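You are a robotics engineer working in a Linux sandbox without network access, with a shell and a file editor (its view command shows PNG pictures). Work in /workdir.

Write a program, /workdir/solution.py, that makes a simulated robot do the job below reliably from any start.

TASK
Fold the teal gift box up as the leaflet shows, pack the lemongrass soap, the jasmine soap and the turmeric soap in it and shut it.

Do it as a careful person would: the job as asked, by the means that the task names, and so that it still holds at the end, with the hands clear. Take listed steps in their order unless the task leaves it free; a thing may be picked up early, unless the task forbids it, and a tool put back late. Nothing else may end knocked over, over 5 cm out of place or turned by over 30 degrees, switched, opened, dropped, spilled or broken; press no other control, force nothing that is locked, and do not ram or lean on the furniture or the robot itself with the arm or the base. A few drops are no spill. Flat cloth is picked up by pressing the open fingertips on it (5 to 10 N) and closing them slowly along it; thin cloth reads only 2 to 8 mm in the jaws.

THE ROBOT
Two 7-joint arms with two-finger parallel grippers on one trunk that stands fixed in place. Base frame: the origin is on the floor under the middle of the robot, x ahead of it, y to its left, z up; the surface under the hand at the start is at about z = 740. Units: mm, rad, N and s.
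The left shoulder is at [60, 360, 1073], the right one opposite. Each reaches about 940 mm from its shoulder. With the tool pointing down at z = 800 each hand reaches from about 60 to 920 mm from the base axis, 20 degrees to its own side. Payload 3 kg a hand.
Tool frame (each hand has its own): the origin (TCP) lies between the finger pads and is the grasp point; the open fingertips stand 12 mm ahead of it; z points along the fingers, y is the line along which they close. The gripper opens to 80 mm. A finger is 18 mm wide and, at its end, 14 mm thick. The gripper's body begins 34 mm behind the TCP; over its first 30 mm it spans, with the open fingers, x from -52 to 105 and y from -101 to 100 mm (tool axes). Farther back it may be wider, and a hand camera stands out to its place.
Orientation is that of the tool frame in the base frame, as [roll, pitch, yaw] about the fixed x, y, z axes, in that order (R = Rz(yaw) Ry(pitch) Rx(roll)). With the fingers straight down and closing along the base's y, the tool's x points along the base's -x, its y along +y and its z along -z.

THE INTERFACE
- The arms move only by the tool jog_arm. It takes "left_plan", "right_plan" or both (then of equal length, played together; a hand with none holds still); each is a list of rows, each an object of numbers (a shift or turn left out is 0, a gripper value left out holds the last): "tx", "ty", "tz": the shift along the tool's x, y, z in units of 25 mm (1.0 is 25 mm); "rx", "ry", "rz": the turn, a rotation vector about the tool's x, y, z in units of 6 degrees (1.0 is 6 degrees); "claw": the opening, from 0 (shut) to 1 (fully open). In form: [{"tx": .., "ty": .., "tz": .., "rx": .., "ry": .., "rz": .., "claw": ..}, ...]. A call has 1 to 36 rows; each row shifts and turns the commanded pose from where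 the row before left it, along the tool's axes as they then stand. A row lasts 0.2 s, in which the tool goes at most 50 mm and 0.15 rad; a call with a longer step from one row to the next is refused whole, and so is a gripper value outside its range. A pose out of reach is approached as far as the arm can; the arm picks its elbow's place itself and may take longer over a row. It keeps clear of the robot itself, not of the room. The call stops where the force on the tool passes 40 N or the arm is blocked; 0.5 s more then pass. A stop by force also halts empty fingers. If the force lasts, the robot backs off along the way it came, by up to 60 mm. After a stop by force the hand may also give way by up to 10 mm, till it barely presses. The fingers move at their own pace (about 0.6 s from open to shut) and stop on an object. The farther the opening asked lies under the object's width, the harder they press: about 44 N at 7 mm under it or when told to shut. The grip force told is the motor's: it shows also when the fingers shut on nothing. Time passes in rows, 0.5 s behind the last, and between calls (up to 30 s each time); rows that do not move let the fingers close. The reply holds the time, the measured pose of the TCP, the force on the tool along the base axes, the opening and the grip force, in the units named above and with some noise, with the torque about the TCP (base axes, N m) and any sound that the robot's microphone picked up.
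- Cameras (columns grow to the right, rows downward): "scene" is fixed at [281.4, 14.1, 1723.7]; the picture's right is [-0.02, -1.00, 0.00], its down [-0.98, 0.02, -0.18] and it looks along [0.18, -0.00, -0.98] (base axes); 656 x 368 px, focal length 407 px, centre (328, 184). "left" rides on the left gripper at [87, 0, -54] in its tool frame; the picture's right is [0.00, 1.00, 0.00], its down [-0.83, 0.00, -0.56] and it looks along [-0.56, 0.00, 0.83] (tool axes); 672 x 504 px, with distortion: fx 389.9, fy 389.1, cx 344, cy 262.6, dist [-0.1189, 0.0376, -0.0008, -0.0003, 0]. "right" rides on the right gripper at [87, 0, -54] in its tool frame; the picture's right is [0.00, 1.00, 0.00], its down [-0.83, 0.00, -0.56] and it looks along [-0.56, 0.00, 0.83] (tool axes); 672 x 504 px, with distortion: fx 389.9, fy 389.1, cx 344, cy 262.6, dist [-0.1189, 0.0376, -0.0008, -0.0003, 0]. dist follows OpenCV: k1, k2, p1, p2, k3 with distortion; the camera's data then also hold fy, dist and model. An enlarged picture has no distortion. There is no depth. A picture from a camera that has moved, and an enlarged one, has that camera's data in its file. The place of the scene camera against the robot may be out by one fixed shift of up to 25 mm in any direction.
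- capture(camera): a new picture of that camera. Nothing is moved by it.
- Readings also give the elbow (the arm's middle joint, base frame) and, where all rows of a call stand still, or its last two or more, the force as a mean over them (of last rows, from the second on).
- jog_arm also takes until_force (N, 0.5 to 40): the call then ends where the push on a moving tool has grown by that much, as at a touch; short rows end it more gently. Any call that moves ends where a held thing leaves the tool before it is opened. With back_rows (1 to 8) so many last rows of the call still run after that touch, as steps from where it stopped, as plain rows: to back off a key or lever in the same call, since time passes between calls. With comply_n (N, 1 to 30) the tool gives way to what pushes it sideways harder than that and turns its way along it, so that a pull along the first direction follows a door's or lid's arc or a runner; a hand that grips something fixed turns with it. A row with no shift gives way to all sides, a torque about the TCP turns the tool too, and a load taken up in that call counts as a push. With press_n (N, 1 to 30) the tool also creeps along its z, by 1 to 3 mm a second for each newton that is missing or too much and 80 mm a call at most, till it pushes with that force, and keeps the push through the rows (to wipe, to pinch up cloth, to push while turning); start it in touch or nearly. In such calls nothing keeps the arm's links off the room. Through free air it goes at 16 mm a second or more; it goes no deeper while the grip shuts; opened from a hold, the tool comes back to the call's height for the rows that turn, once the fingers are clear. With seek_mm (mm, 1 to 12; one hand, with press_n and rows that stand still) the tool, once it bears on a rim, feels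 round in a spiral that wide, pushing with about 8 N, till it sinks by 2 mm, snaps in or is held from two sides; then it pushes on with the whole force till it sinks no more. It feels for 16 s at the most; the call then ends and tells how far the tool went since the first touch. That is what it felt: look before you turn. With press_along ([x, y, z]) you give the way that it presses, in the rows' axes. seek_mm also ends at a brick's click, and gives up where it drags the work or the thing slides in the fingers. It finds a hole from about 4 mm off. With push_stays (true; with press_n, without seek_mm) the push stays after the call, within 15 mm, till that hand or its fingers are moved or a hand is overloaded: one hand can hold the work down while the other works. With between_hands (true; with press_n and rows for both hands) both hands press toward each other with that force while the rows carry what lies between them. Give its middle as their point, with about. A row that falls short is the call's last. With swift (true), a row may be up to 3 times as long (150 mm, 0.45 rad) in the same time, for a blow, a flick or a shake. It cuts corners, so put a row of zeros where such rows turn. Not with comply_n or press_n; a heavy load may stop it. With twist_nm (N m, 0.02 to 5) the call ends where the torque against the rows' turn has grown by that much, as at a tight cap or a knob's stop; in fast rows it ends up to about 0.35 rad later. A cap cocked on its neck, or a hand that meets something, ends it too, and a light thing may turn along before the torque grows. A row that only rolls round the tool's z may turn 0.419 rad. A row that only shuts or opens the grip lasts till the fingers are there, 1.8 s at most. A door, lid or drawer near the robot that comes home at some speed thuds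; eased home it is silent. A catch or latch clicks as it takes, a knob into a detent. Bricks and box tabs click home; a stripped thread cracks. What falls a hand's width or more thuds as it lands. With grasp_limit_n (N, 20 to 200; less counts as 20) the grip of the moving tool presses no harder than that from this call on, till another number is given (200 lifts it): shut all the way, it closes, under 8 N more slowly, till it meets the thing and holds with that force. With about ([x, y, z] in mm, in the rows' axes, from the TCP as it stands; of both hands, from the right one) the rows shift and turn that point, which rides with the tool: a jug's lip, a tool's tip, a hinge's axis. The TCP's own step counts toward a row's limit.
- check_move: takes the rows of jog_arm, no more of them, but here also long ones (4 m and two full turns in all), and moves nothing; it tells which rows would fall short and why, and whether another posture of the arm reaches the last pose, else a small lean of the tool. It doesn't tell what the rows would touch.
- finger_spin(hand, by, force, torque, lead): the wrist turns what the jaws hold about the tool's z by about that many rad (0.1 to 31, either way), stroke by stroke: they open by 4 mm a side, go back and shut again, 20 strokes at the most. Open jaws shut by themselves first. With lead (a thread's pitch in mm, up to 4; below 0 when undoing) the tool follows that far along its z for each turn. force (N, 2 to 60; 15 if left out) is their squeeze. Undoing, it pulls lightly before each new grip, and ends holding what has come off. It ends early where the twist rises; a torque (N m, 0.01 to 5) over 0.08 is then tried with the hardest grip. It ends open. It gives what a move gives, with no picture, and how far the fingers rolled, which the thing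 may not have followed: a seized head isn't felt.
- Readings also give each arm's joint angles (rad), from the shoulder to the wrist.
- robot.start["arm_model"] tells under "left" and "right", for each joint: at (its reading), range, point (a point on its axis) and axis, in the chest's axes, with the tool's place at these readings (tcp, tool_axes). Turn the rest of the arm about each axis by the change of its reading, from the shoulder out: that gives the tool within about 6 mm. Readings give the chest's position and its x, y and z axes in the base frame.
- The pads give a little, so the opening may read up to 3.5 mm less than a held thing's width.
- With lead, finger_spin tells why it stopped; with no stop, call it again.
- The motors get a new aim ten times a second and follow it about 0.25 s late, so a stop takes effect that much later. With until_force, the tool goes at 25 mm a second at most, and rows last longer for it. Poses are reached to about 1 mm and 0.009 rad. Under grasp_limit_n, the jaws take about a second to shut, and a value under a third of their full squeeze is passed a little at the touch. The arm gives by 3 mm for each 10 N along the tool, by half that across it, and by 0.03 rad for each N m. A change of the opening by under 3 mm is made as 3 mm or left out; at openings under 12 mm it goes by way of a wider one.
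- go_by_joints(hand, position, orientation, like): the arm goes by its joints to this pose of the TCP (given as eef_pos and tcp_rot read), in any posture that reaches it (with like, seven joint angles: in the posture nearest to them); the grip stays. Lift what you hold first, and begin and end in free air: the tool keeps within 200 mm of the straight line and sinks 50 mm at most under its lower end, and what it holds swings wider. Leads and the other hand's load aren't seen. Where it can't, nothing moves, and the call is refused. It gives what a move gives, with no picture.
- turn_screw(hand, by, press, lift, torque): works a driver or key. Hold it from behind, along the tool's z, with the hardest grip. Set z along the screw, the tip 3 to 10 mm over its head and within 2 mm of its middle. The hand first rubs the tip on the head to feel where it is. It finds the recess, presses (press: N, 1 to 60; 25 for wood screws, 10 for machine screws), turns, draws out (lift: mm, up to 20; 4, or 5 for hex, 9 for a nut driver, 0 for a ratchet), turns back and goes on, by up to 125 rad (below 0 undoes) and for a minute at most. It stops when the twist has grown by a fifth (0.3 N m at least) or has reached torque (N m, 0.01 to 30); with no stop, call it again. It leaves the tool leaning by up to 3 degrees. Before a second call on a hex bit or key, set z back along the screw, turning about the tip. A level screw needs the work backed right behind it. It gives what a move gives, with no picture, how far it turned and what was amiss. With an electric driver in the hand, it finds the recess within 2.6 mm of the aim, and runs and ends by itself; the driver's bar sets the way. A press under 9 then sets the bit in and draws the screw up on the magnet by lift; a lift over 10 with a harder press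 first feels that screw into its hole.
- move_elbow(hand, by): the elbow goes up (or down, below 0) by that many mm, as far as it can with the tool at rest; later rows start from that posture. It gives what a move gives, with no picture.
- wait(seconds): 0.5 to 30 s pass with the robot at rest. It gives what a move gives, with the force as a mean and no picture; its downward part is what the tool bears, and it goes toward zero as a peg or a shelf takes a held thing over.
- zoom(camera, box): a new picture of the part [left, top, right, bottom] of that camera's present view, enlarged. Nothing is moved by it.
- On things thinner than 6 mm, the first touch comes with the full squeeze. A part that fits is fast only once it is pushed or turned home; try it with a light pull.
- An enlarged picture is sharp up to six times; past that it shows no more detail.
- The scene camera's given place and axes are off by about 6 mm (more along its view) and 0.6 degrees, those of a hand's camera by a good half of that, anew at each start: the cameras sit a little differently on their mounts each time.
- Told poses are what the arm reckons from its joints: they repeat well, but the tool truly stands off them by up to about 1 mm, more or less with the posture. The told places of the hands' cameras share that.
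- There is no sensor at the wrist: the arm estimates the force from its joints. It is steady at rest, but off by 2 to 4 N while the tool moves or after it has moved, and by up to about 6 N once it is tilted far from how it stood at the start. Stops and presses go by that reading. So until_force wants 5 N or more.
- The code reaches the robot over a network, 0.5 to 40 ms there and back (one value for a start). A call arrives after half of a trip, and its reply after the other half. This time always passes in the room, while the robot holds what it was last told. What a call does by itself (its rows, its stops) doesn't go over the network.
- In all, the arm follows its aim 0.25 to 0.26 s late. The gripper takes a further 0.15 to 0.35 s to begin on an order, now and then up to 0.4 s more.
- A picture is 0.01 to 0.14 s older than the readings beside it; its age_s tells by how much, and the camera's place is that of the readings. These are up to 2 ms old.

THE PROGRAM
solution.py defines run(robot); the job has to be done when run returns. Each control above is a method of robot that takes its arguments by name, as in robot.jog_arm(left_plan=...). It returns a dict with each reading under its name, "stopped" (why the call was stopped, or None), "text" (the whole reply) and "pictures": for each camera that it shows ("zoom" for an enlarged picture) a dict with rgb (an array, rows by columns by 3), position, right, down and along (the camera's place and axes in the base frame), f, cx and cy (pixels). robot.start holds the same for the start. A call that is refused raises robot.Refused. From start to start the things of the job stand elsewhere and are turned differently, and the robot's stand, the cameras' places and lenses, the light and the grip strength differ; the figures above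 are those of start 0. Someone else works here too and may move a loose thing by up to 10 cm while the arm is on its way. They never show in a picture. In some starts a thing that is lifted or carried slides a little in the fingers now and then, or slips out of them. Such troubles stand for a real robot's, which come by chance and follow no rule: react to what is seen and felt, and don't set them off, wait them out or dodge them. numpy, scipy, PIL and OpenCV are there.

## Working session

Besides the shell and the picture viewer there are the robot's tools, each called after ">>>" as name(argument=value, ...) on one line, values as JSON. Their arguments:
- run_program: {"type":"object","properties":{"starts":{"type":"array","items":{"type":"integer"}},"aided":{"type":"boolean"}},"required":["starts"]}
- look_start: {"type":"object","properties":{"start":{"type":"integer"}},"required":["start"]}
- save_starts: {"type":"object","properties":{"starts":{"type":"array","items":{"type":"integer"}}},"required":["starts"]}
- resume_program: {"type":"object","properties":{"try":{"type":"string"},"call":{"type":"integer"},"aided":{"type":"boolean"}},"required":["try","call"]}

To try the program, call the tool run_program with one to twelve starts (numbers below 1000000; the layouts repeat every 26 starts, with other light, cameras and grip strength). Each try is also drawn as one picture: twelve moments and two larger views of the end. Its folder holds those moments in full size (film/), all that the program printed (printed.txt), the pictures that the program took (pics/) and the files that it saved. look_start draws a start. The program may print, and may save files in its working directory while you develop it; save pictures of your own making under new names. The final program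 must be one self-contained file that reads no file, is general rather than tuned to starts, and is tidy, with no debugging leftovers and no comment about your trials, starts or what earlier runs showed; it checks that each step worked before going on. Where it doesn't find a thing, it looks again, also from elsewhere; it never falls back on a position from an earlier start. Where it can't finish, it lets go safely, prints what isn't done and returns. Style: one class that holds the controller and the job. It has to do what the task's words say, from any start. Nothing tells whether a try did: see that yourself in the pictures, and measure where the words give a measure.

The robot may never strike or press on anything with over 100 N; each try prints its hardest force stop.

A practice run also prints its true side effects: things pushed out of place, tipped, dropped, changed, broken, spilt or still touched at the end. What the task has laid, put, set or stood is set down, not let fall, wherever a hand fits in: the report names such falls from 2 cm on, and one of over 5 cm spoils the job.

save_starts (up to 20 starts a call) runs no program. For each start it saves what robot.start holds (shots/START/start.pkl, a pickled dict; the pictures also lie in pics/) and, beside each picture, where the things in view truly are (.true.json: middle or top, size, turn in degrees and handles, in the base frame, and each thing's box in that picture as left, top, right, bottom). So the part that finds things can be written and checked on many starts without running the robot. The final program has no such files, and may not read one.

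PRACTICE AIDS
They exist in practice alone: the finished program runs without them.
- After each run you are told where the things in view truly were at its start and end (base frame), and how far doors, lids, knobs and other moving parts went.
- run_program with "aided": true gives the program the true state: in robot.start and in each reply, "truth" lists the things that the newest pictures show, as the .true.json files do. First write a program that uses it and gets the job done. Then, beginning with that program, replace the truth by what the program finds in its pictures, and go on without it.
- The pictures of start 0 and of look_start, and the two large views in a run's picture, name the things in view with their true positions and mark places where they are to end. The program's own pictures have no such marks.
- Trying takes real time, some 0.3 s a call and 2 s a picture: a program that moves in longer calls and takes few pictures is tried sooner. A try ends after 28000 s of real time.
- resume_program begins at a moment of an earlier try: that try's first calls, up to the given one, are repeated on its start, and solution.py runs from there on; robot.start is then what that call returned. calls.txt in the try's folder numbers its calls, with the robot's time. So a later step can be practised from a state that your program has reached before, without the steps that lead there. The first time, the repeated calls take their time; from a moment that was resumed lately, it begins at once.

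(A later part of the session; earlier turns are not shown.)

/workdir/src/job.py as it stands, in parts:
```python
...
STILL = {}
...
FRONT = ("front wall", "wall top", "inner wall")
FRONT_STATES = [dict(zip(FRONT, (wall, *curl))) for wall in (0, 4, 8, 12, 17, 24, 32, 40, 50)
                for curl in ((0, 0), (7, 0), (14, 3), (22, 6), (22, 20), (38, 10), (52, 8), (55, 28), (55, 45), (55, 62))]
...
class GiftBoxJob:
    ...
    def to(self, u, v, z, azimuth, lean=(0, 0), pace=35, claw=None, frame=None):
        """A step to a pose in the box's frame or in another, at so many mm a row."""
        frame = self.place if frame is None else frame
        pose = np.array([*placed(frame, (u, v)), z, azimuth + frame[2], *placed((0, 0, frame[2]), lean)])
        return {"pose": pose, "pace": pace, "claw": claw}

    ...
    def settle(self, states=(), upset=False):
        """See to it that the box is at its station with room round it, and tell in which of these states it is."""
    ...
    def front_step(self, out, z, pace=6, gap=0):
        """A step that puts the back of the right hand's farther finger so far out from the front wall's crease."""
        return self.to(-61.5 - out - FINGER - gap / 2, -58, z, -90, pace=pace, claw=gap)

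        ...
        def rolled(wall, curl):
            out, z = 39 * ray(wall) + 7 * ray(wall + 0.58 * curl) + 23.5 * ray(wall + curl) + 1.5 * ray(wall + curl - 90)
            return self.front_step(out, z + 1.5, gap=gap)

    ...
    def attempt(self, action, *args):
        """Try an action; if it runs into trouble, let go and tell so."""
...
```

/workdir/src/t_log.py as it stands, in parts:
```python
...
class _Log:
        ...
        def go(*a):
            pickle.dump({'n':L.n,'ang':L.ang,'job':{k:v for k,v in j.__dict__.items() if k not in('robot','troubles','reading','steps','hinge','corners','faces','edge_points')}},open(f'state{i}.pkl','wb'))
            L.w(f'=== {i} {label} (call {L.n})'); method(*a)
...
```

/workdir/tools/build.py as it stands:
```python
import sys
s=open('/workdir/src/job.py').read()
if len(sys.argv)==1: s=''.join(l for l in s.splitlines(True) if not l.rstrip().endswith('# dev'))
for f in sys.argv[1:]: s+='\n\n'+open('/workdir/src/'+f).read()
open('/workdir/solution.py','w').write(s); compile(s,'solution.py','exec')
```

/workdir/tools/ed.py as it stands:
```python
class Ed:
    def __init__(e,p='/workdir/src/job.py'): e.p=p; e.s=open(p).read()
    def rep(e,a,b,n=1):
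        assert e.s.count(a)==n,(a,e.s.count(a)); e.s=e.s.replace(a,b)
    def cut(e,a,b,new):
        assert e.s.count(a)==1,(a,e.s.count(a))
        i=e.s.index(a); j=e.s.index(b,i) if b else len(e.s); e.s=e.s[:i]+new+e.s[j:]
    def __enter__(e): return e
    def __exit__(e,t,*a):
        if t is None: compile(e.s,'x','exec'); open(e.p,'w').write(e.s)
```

>>> resume_program(try="075_start57", call=316, aided=true)

```text
start 57: the program ran to its end; ended at 838 s after 71 calls; force stops 1, the hardest at 40 N; side effects: none; picture: runs/076_start57/film.png
truly, at the start (base frame, mm): teal gift box middle [438.0, -41.0, 741.0], turned 103.0 degrees; lemongrass soap middle [280.0, 259.0, 752.0], turned -59.0 degrees; teal gift box inside top [436.0, -41.0, 743.0], turned 103.0 degrees; jasmine soap middle [514.0, 263.0, 752.0], turned -29.0 degrees; turmeric soap middle [488.0, -206.0, 752.0], turned 71.0 degrees; leaflet middle [777.0, 6.0, 873.0], turned -99.0 degrees; teal gift box left front ear middle [545.0, -135.0, 741.0], turned to 0.0 degrees (shut 90.0, open 0.0); teal gift box right front ear middle [492.0, 91.0, 741.0], turned to 0.0 degrees (shut 90.0, open 0.0); teal gift box right side middle [412.0, 72.0, 741.0], turned to 0.0 degrees (shut 90.0, open 0.0); teal gift box left side middle [465.0, -154.0, 741.0], turned to 0.0 degrees (shut 90.0, open 0.0); teal gift box inner wall middle [561.0, -12.0, 741.0], turned to 0.0 degrees (shut 90.0, open 0.0); teal gift box wall top middle [539.0, -17.0, 741.0], turned to -0.0 degrees (shut 90.0, open 0.0); teal gift box front wall middle [517.0, -22.0, 741.0], turned to -0.0 degrees (shut 90.0, open 0.0); teal gift box right back ear middle [333.0, 54.0, 741.0], turned to 0.0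 degrees (shut 90.0, open 0.0); teal gift box left back ear middle [386.0, -172.0, 741.0], turned to 0.0 degrees (shut 90.0, open 0.0); teal gift box back wall middle [359.0, -59.0, 741.0], turned to -0.0 degrees (shut 90.0, open 0.0)
truly, at the end (base frame, mm): teal gift box middle [315.0, -1.0, 741.0], turned -90.0 degrees; lemongrass soap middle [390.0, 280.0, 752.0], turned -59.0 degrees; teal gift box inside top [316.0, -1.0, 743.0], turned -90.0 degrees; jasmine soap middle [492.0, 360.0, 752.0], turned -28.0 degrees; turmeric soap middle [490.0, -299.0, 752.0], turned 71.0 degrees; teal gift box left side middle [315.0, 96.0, 761.0], turned to 89.2 degrees (shut 90.0, open 0.0); teal gift box right side middle [314.0, -97.0, 761.0], turned to 89.3 degrees (shut 90.0, open 0.0); teal gift box left back ear middle [375.0, 74.0, 761.0], turned to 85.2 degrees (shut 90.0, open 0.0); teal gift box right back ear middle [374.0, -75.0, 761.0], turned to 85.2 degrees (shut 90.0, open 0.0); teal gift box wall top middle [256.0, 0.0, 781.0], turned to 87.9 degrees (shut 90.0, open 0.0); teal gift box inner wall middle [260.0, 0.0, 762.0], turned to 91.0 degrees (shut 90.0, open 0.0); teal gift box left lid wing middle [475.0, 105.0, 742.0], turned to 0.1 degrees (shut 90.0, open 0.0); teal gift box right lid wing middle [474.0, -107.0, 742.0], turned to 0.1 degrees (shut 90.0, open 0.0); teal gift box front wall middle [253.0, 0.0, 761.0], turned to 89.2 degrees (shut 90.0, open 0.0); teal gift box back wall middle [396.0, -1.0, 742.0], turned to 0.0 degrees (shut 90.0, open 0.0); teal gift box lid middle [472.0, -1.0, 742.0], turned to 0.0 degrees (shut 90.0, open 0.0)
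truly, parts that move: teal gift box left front ear turns from 90 (shut) to 0 (open) degrees: 0 at the start, -38.5 to 145.7 on the way, 89.5 at the end; teal gift box right front ear turns from 90 (shut) to 0 (open) degrees: 0 at the start, -40.8 to 145.3 on the way, 89.5 at the end; teal gift box right side turns from 90 (shut) to 0 (open) degrees: 0 at the start, 0 to 149.4 on the way, 89.3 at the end; teal gift box left side turns from 90 (shut) to 0 (open) degrees: 0 at the start, 0 to 148.8 on the way, 89.2 at the end; teal gift box inner wall turns from 90 (shut) to 0 (open) degrees: 0 at the start, -1.2 to 109 on the way, 91 at the end; teal gift box wall top turns from 90 (shut) to 0 (open) degrees: -0 at the start, -0 to 98.1 on the way, 87.9 at the end; teal gift box front wall turns from 90 (shut) to 0 (open) degrees: -0 at the start, -0 to 90.6 on the way, 89.2 at the end; teal gift box right back ear turns from 90 (shut) to 0 (open) degrees: 0 at the start, -40.8 to 145.1 on the way, 85.2 at the end
The box is folded, packed and shut.
387 calls LFE90 RFE90 RS89 LS89 IW91 WT88 FW89 RBE85 LBE85 BW0 LID0 RW0 LW0 FL0
```

```bash
cd /workdir; cat runs/076_start57/log.txt | cut -c1-200 | grep -v "let_go\|stand_b\|set_elbow\|ascent\|hold:" | head -36; cat > src/t_exp2.py <<'E'
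RESUME=('075_start57',7); LAST=7
_lf=GiftBoxJob.lock_front
def lf(j):
    j.place=np.array([395.3,.8,.3]); j.angle.update(zip(FRONT,(34,41,16))); j.settle(FRONT_STATES)
    j.settle(FRONT_STATES,upset=not j.attempt(j.unroll_front)); _lf(j)
GiftBoxJob.lock_front=lf
E
./py tools/build.py t_log.py t_exp2.py
```

```text
=== 7 lock the front wall (call 316)
   fit [319, 320] True [(166, 178), (122, 125)] [396.6 0.1 0.5] err[1.3 -0.6 0.1] sp[-0.1 0.4] RFE85/85
322 700s approach:230<lift_edge:984 R[-167.0 -58.5 74.8]a-90 F[-0 -3 -0] w0/15 s31y397 err[1.1 -0.5 0.1] 
323 702s approach:235<lift_edge:984 R[-167.2 -57.5 11.0]a-90 F[-0 -0 0] w0/15 s32y353 err[1.1 -0.5 0.1] 
324 705s land:242<lift_edge:985 R[-167.0 -58.4 0.4]a-90 F[0 -2 4] w0/15 s32y348 err[1.1 -0.3 0.1] 
325 707s lift_edge:988<lift_front:1054 R[-160.1 -58.5 1.0]a-89 F[-10 -4 5] w0/14 s32y352 err[0.4 -0.1 0.1] 
326 712s lift_edge:997<lift_front:1054 R[-120.4 -57.9 64.5]a-90 F[-2 -2 1] w0/15 s30y392 err[-0.6 -0.3 0.0] WT8 FW6
327 713s lift_front:1055<lock_front:1159 R[-137.4 -58.0 74.9]a-90 F[2 -1 -1] w0/15 s28y386 err[-0.6 -0.3 0.0] 
   fit [330, 331] True [(223, 252), (116, 169)] [397.9 -0.1 0.8] err[1.6 -0.5 0.3] sp[0.4 -0.2] RFE84/85
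   read FW 4/6.1 WT 14/8.0 IW 3/-1.2
   fit [330, 331] True [(245, 254), (157, 164)] [397.6 0.6 0.6] err[1.2 0.2 0.0] sp[0.2 -0.2] WT11/8 IW0/-1
   fit [334, 335] True [(166, 173), (121, 125)] [397.8 -0.0 0.6] err[1.4 -0.4 0.0] sp[0.1 0.5] IW-0/-1
337 732s approach:230<fold_front:1082 R[-185.3 -58.9 110.2]a-90 F[0 -1 -1] w30/0 s31y421 err[1.2 -0.4 0.1] 
338 734s approach:235<fold_front:1082 R[-184.0 -58.4 1.8]a-89 F[-1 -1 1] w30/0 s27y321 err[1.3 -0.5 0.1] 
339 738s fold_front:1083<lock_front:1159 R[-122.0 -57.6 63.0]a-89 F[-2 -2 3] w29/0 s23y363 err[0.4 0.1 -0.1] IW12 WT29 FW46
340 742s fold_front:1084<lock_front:1159 R[-66.0 -57.6 57.0]a-89 F[-0 -1 6] w30/1 s26y375 err[0.1 0.2 -0.2] RFE90 WT47 FW91
341 747s fold_front:1086<lock_front:1159 R[-48.0 -57.7 8.2]a-90 F[1 -2 6] w30/1 s29y362 err[0.1 0.2 -0.2] RS90 LS90 IW48 WT98
342 748s rise:225<push_tabs_home:1094 L[99.3 28.3 70.4]a91 F[-0 1 -1] w80/0 s42y423 err[1.4 0.2 0.1] LFE90
343 753s push_tabs_home:1095<fold_front:1087 L[-50.6 57.4 10.2]a91 F[0 -1 0] w40/0 s35y399 err[2.0 0.3 -0.0] 
344 755s push_tabs_home:1098<fold_front:1087 L[-51.2 57.8 9.8]a91 F[-0 0 0] w24/1 s35y399 R[-51.2 -58.0 8.2]a-89 F[2 -2 2] w25/2 s29y362 err[0.7 0.5 -0.1] IW57
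345 757s push_tabs_home:1098<fold_front:1087 L[-54.6 57.9 10.2]a90 F[1 0 2] w20/6 s35y397 R[-54.1 -57.7 9.1]a-89 F[3 1 0] w20/6 s29y364 err[1.4 -0.3 -0.3] IW74 WT88 FW88
346 759s push_tabs_home:1098<fold_front:1087 L[-57.1 58.1 9.9]a90 F[2 -2 2] w15/4 s35y397 R[-56.9 -57.6 9.1]a-89 F[1 -0 1] w15/5 s29y364 err[1.5 -0.2 -0.0] IW96 WT74
347 760s push_tabs_home:1098<fold_front:1087 L[-58.6 58.0 9.6]a91 F[1 -2 -0] w9/21 s35y396 R[-58.4 -57.9 9.2]a-89 F[2 -1 -0] w9/20 s29y364 err[0.4 0.3 -0.2] IW109 WT71 FW90
348 762s push_tabs_home:1098<fold_front:1087 L[-58.5 58.0 9.6]a91 F[1 -2 -0] w9/21 s35y396 R[-58.4 -57.9 9.2]a-89 F[2 -1 -1] w9/20 s29y364 err[0.4 0.3 -0.2] 
349 765s push_tabs_home:1101<fold_front:1087 L[-52.4 57.9 47.4]a91 F[-0 -1 2] w0/15 s33y406 err[0.4 0.3 -0.2] 
350 768s push_tabs_home:1104<fold_front:1087 L[-52.6 57.3 43.1]a91 F[0 -1 13] w0/16 s33y404 R[-58.6 -57.8 8.3]a-89 F[1 -3 6] w9/21 s29y364 err[0.4 0.2 -0.3] IW107 WT73
351 769s push_tabs_home:1104<fold_front:1087 L[-52.5 57.1 41.7]a91 F[-0 0 19] w0/15 s34y406 R[-58.5 -57.9 7.4]a-89 F[1 -4 13] w10/21 s29y363 err[0.4 0.2 -0.3] IW99 WT82 !! ['heard: click, click']
352 773s push_tabs_home:1106<fold_front:1087 R[-59.1 -58.3 89.3]a-89 F[0 -0 -2] w22/0 s26y388 err[0.4 0.2 -0.3] IW93 WT86
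353 775s push_tabs_home:1108<fold_front:1087 L[-52.0 56.6 40.9]a91 F[-1 -0 26] w0/15 s34y406 err[0.4 0.2 -0.3] IW90 WT89
354 777s rise:225<push_tabs_home:1109 L[-52.9 58.9 90.7]a91 F[2 0 -1] w0/15 s33y425 err[0.8 -0.5 -0.0] 
   fit [357, 358] True [(185, 195), (241, 242)] [398.5 0.5 0.8] err[1.7 0.1 0.2] sp[0.2 0.4] WT86/89 IW92/90
   read FW 90/89.2 WT 87/89.2 IW 92/89.8
   fit [357, 358] True [(183, 195), (244, 245)] [398.6 0.5 0.8] err[1.8 0.1 0.2] sp[0.2 0.4] WT86/89 IW92/90
   fit [363, 364, 366, 367] True [(363, 379), (570, 579)] [399.1 0.4 0.8] err[2.2 0.0 0.2] sp[0.1 0.7] WT85/89 IW92/90
   read FW 90/89.2 WT 87/89.2 IW 92/89.8
   fit [363, 364, 366, 367] True [(366, 378), (571, 581)] [399.1 0.4 0.8] err[2.2 0.1 0.2] sp[0.0 0.8] LS92/89 WT86/89 IW92/90
```

>>> resume_program(try="075_start57", call=373, aided=true)

```text
start 57: the program ran to its end; ended at 979 s after 73 calls; force stops 0; side effects: none; picture: runs/077_start57/film.png
truly, at the start (base frame, mm): teal gift box middle [438.0, -41.0, 741.0], turned 103.0 degrees; lemongrass soap middle [280.0, 259.0, 752.0], turned -59.0 degrees; teal gift box inside top [436.0, -41.0, 743.0], turned 103.0 degrees; jasmine soap middle [514.0, 263.0, 752.0], turned -29.0 degrees; turmeric soap middle [488.0, -206.0, 752.0], turned 71.0 degrees; leaflet middle [777.0, 6.0, 873.0], turned -99.0 degrees; teal gift box left front ear middle [545.0, -135.0, 741.0], turned to 0.0 degrees (shut 90.0, open 0.0); teal gift box right front ear middle [492.0, 91.0, 741.0], turned to 0.0 degrees (shut 90.0, open 0.0); teal gift box right side middle [412.0, 72.0, 741.0], turned to 0.0 degrees (shut 90.0, open 0.0); teal gift box left side middle [465.0, -154.0, 741.0], turned to 0.0 degrees (shut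 90.0, open 0.0); teal gift box inner wall middle [561.0, -12.0, 741.0], turned to 0.0 degrees (shut 90.0, open 0.0); teal gift box wall top middle [539.0, -17.0, 741.0], turned to -0.0 degrees (shut 90.0, open 0.0); teal gift box front wall middle [517.0, -22.0, 741.0], turned to -0.0 degrees (shut 90.0, open 0.0); teal gift box right back ear middle [333.0, 54.0, 741.0], turned to 0.0 degrees (shut 90.0, open 0.0); teal gift box left back ear middle [386.0, -172.0, 741.0], turned to 0.0 degrees (shut 90.0, open 0.0); teal gift box back wall middle [359.0, -59.0, 741.0], turned to -0.0 degrees (shut 90.0, open 0.0)
truly, at the end (base frame, mm): teal gift box middle [316.0, 0.0, 742.0], turned -90.0 degrees; lemongrass soap middle [390.0, 280.0, 752.0], turned -59.0 degrees; teal gift box inside top [317.0, 0.0, 743.0], turned -90.0 degrees; jasmine soap middle [492.0, 360.0, 752.0], turned -28.0 degrees; turmeric soap middle [490.0, -299.0, 752.0], turned 71.0 degrees; teal gift box left side middle [316.0, 97.0, 761.0], turned to 89.0 degrees (shut 90.0, open 0.0); teal gift box right side middle [316.0, -96.0, 761.0], turned to 89.1 degrees (shut 90.0, open 0.0); teal gift box left back ear middle [376.0, 75.0, 761.0], turned to 85.2 degrees (shut 90.0, open 0.0); teal gift box right back ear middle [376.0, -74.0, 761.0], turned to 85.1 degrees (shut 90.0, open 0.0); teal gift box wall top middle [257.0, 0.0, 781.0], turned to 88.8 degrees (shut 90.0, open 0.0); teal gift box inner wall middle [261.0, 0.0, 762.0], turned to 90.2 degrees (shut 90.0, open 0.0); teal gift box left lid wing middle [476.0, 106.0, 742.0], turned to 0.2 degrees (shut 90.0, open 0.0); teal gift box right lid wing middle [475.0, -106.0, 742.0], turned to 0.1 degrees (shut 90.0, open 0.0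); teal gift box front wall middle [254.0, 0.0, 761.0], turned to 89.2 degrees (shut 90.0, open 0.0); teal gift box back wall middle [397.0, 0.0, 742.0], turned to 0.0 degrees (shut 90.0, open 0.0); teal gift box lid middle [473.0, 0.0, 742.0], turned to -0.0 degrees (shut 90.0, open 0.0)
truly, parts that move: teal gift box left front ear turns from 90 (shut) to 0 (open) degrees: 0 at the start, 0 to 90.2 on the way, 89.5 at the end; teal gift box right front ear turns from 90 (shut) to 0 (open) degrees: 0 at the start, 0 to 90 on the way, 89.5 at the end; teal gift box right side turns from 90 (shut) to 0 (open) degrees: 0 at the start, 0 to 90.3 on the way, 89.1 at the end; teal gift box left side turns from 90 (shut) to 0 (open) degrees: 0 at the start, 0 to 90.4 on the way, 89 at the end; teal gift box inner wall turns from 90 (shut) to 0 (open) degrees: 0 at the start, -1.2 to 108.5 on the way, 90.2 at the end; teal gift box wall top turns from 90 (shut) to 0 (open) degrees: -0 at the start, -0 to 98.4 on the way, 88.8 at the end; teal gift box front wall turns from 90 (shut) to 0 (open) degrees: -0 at the start, -0 to 90.6 on the way, 89.2 at the end; teal gift box right back ear turns from 90 (shut) to 0 (open) degrees: 0 at the start, 0 to 85.3 on the way, 85.1 at the end
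The box is folded, packed and shut.
389 calls LFE90 RFE90 RS89 LS89 IW90 WT89 FW89 RBE85 LBE85 BW0 LID-0 RW0 LW0 FL0
```

```bash
cd /workdir; cat runs/077_start57/log.txt | cut -c1-200 | grep -v "let_go\|stand_b\|set_elbow\|ascent\|hold:" | head -24
```

```text
=== 7 lock the front wall (call 316)
   fit [319, 320] True [(200, 215), (148, 162)] [394.1 0.5 0.1] err[-0.3 -0.3 -0.0] sp[-0.0 0.1] RFE87/85
   read FW 40/0.0 WT 38/49.8 IW 10/7.4
   fit [319, 320] True [(202, 212), (164, 172)] [394.8 0.6 0.0] err[0.5 -0.2 -0.0] sp[0.0 0.2] FW30/0 WT43/50 IW15/7
   fit [323, 324] True [(172, 178), (127, 136)] [395.0 0.4 0.1] err[1.4 -0.4 0.1] sp[0.2 0.3] WT43/50 IW15/7
326 835s approach:230<unroll_front:1064 R[-9.8 -27.2 109.8]a-90 F[0 -2 -1] w0/14 s37y412 err[1.4 -0.4 0.0] 
327 836s approach:235<unroll_front:1064 R[-9.8 -26.1 30.2]a-90 F[-1 -1 2] w0/14 s38y386 err[1.4 -0.5 0.1] 
328 842s unroll_front:1065<lf:1418 R[-124.5 -26.7 4.5]a-90 F[1 -0 2] w0/13 s37y353 err[1.5 -0.5 0.1] IW1 WT2 FW-0
329 853s unroll_front:1066<lf:1418 L[126.0 51.1 4.2]a90 F[-4 5 20] w79/0 s46y432 R[-124.5 -26.8 4.5]a-90 F[1 -0 2] w0/14 s37y353 err[1.4 -0.5 0.1] 
   fit [332, 333] True [(242, 250), (204, 212)] [394.6 0.7 0.1] err[0.9 -0.2 0.1] sp[0.3 0.0] IW3/1
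   read FW 12/11.8 WT 14/16.2 IW 3/1.4
   fit [332, 333] True [(240, 250), (206, 212)] [394.7 0.7 0.1] err[0.9 -0.1 0.0] sp[0.3 -0.0] IW4/1
   fit [336, 337] True [(178, 183), (136, 142)] [395.0 0.2 0.1] err[1.3 -0.7 0.0] sp[-0.1 0.4] IW5/1
339 872s approach:230<fold_front:1082 R[-178.0 -57.3 110.3]a-90 F[-1 -1 1] w30/0 s36y433 err[1.3 0.0 0.1] IW4
340 874s approach:235<fold_front:1082 R[-177.6 -56.2 16.8]a-90 F[1 -0 1] w30/0 s32y351 err[1.3 0.0 0.1] 
341 878s fold_front:1083<lock_front:1159 R[-120.3 -56.3 61.7]a-90 F[-1 -2 1] w30/0 s31y391 err[1.3 0.0 0.1] IW9 WT40 FW44
342 881s fold_front:1084<lock_front:1159 R[-66.3 -56.4 55.4]a-90 F[-2 -1 3] w30/0 s34y400 err[1.3 0.0 0.1] RFE89 IW12 WT61 FW84
343 886s fold_front:1086<lock_front:1159 R[-47.8 -56.4 8.2]a-90 F[-1 -1 5] w31/2 s35y386 err[1.3 -0.0 0.1] LFE90 RS90 LS90 IW47 WT98 FW91
344 888s rise:225<push_tabs_home:1094 L[100.2 29.0 70.2]a90 F[-1 1 -0] w80/0 s44y430 err[1.3 -0.0 0.1] 
345 893s push_tabs_home:1095<fold_front:1087 L[-48.5 58.9 8.9]a90 F[-1 2 1] w40/0 s37y408 err[1.3 -0.0 0.1] 
346 894s push_tabs_home:1098<fold_front:1087 L[-50.3 58.6 9.3]a90 F[-2 4 2] w25/2 s37y408 R[-50.1 -56.7 8.3]a-90 F[2 -3 -0] w25/3 s35y386 err[-0.1 0.8 0.2] IW57
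347 896s push_tabs_home:1098<fold_front:1087 L[-53.0 58.6 10.2]a90 F[-1 3 3] w20/6 s37y406 R[-52.9 -57.1 8.8]a-90 F[0 0 0] w20/7 s36y388 err[-0.0 0.8 0.2] IW75 WT87 FW88
348 898s push_tabs_home:1098<fold_front:1087 L[-56.0 58.6 9.6]a90 F[-2 2 2] w15/5 s37y405 R[-55.6 -56.8 8.3]a-90 F[-0 -1 -0] w15/5 s36y388 err[0.2 0.3 0.0] LS89 IW97 WT74
349 900s push_tabs_home:1098<fold_front:1087 L[-57.4 58.6 9.2]a90 F[-1 3 1] w9/21 s37y405 R[-57.2 -56.9 8.3]a-90 F[-1 -0 0] w9/21 s36y387 err[-0.7 0.8 0.2] IW108 WT72 FW90
```

```bash
cd /workdir; cat > /tmp/e.py <<'E'
from ed import Ed
with Ed() as e:
    e.rep('''        self.go("right", *(rolled(*curl) for curl in ((62, 25), (70, 28), (77, 33), (83, 42), (86, 55), (86, 66), (86, 76))), STILL)
        straddle = (self.to(u, -58, z, -90, pace=pace) for u, z, pace in ((-54.5, 40, 3), (-51.5, 28, 3), (-49.5, 15, 3), (-49, 6, 2)))
        self.go("right", rolled(86, 90), *straddle, STILL, until_force=25)
''','''        self.go("right", *map(rolled, (62, 70, 77, 83, 86, 86, 86), (25, 28, 33, 42, 55, 66, 76)), STILL)
        self.go("right", rolled(86, 90), *map(astride, (-54.5, -51.5, -49.5, -49), (40, 28, 15, 6)), STILL, until_force=25)
''')
    e.rep('''            return self.front_step(out, z + 1.5, gap=gap)

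''','''            return self.front_step(out, z + 1.5, gap=gap)

        def astride(u, z):
            return self.to(u, -58, z, -90, pace=3 if z > 10 else 2)

''')
E
./py /tmp/e.py; ./py tools/build.py t_log.py t_opt.py; timeout 500 ./py tools/dry.py 5 250 2>&1 | tail -2
```

```text
The box is folded, packed and shut.
3203 328 {'fold_up:1018': (4, 'bump/body'), 'fold_up:1020': (4, 'body/bump'), 'fold_ear:1039': (8, 'body/bump'), 'close_lid:1253': (8, 'body/bump'), 'close_lid:1254': (8, 'bump/body')}
```

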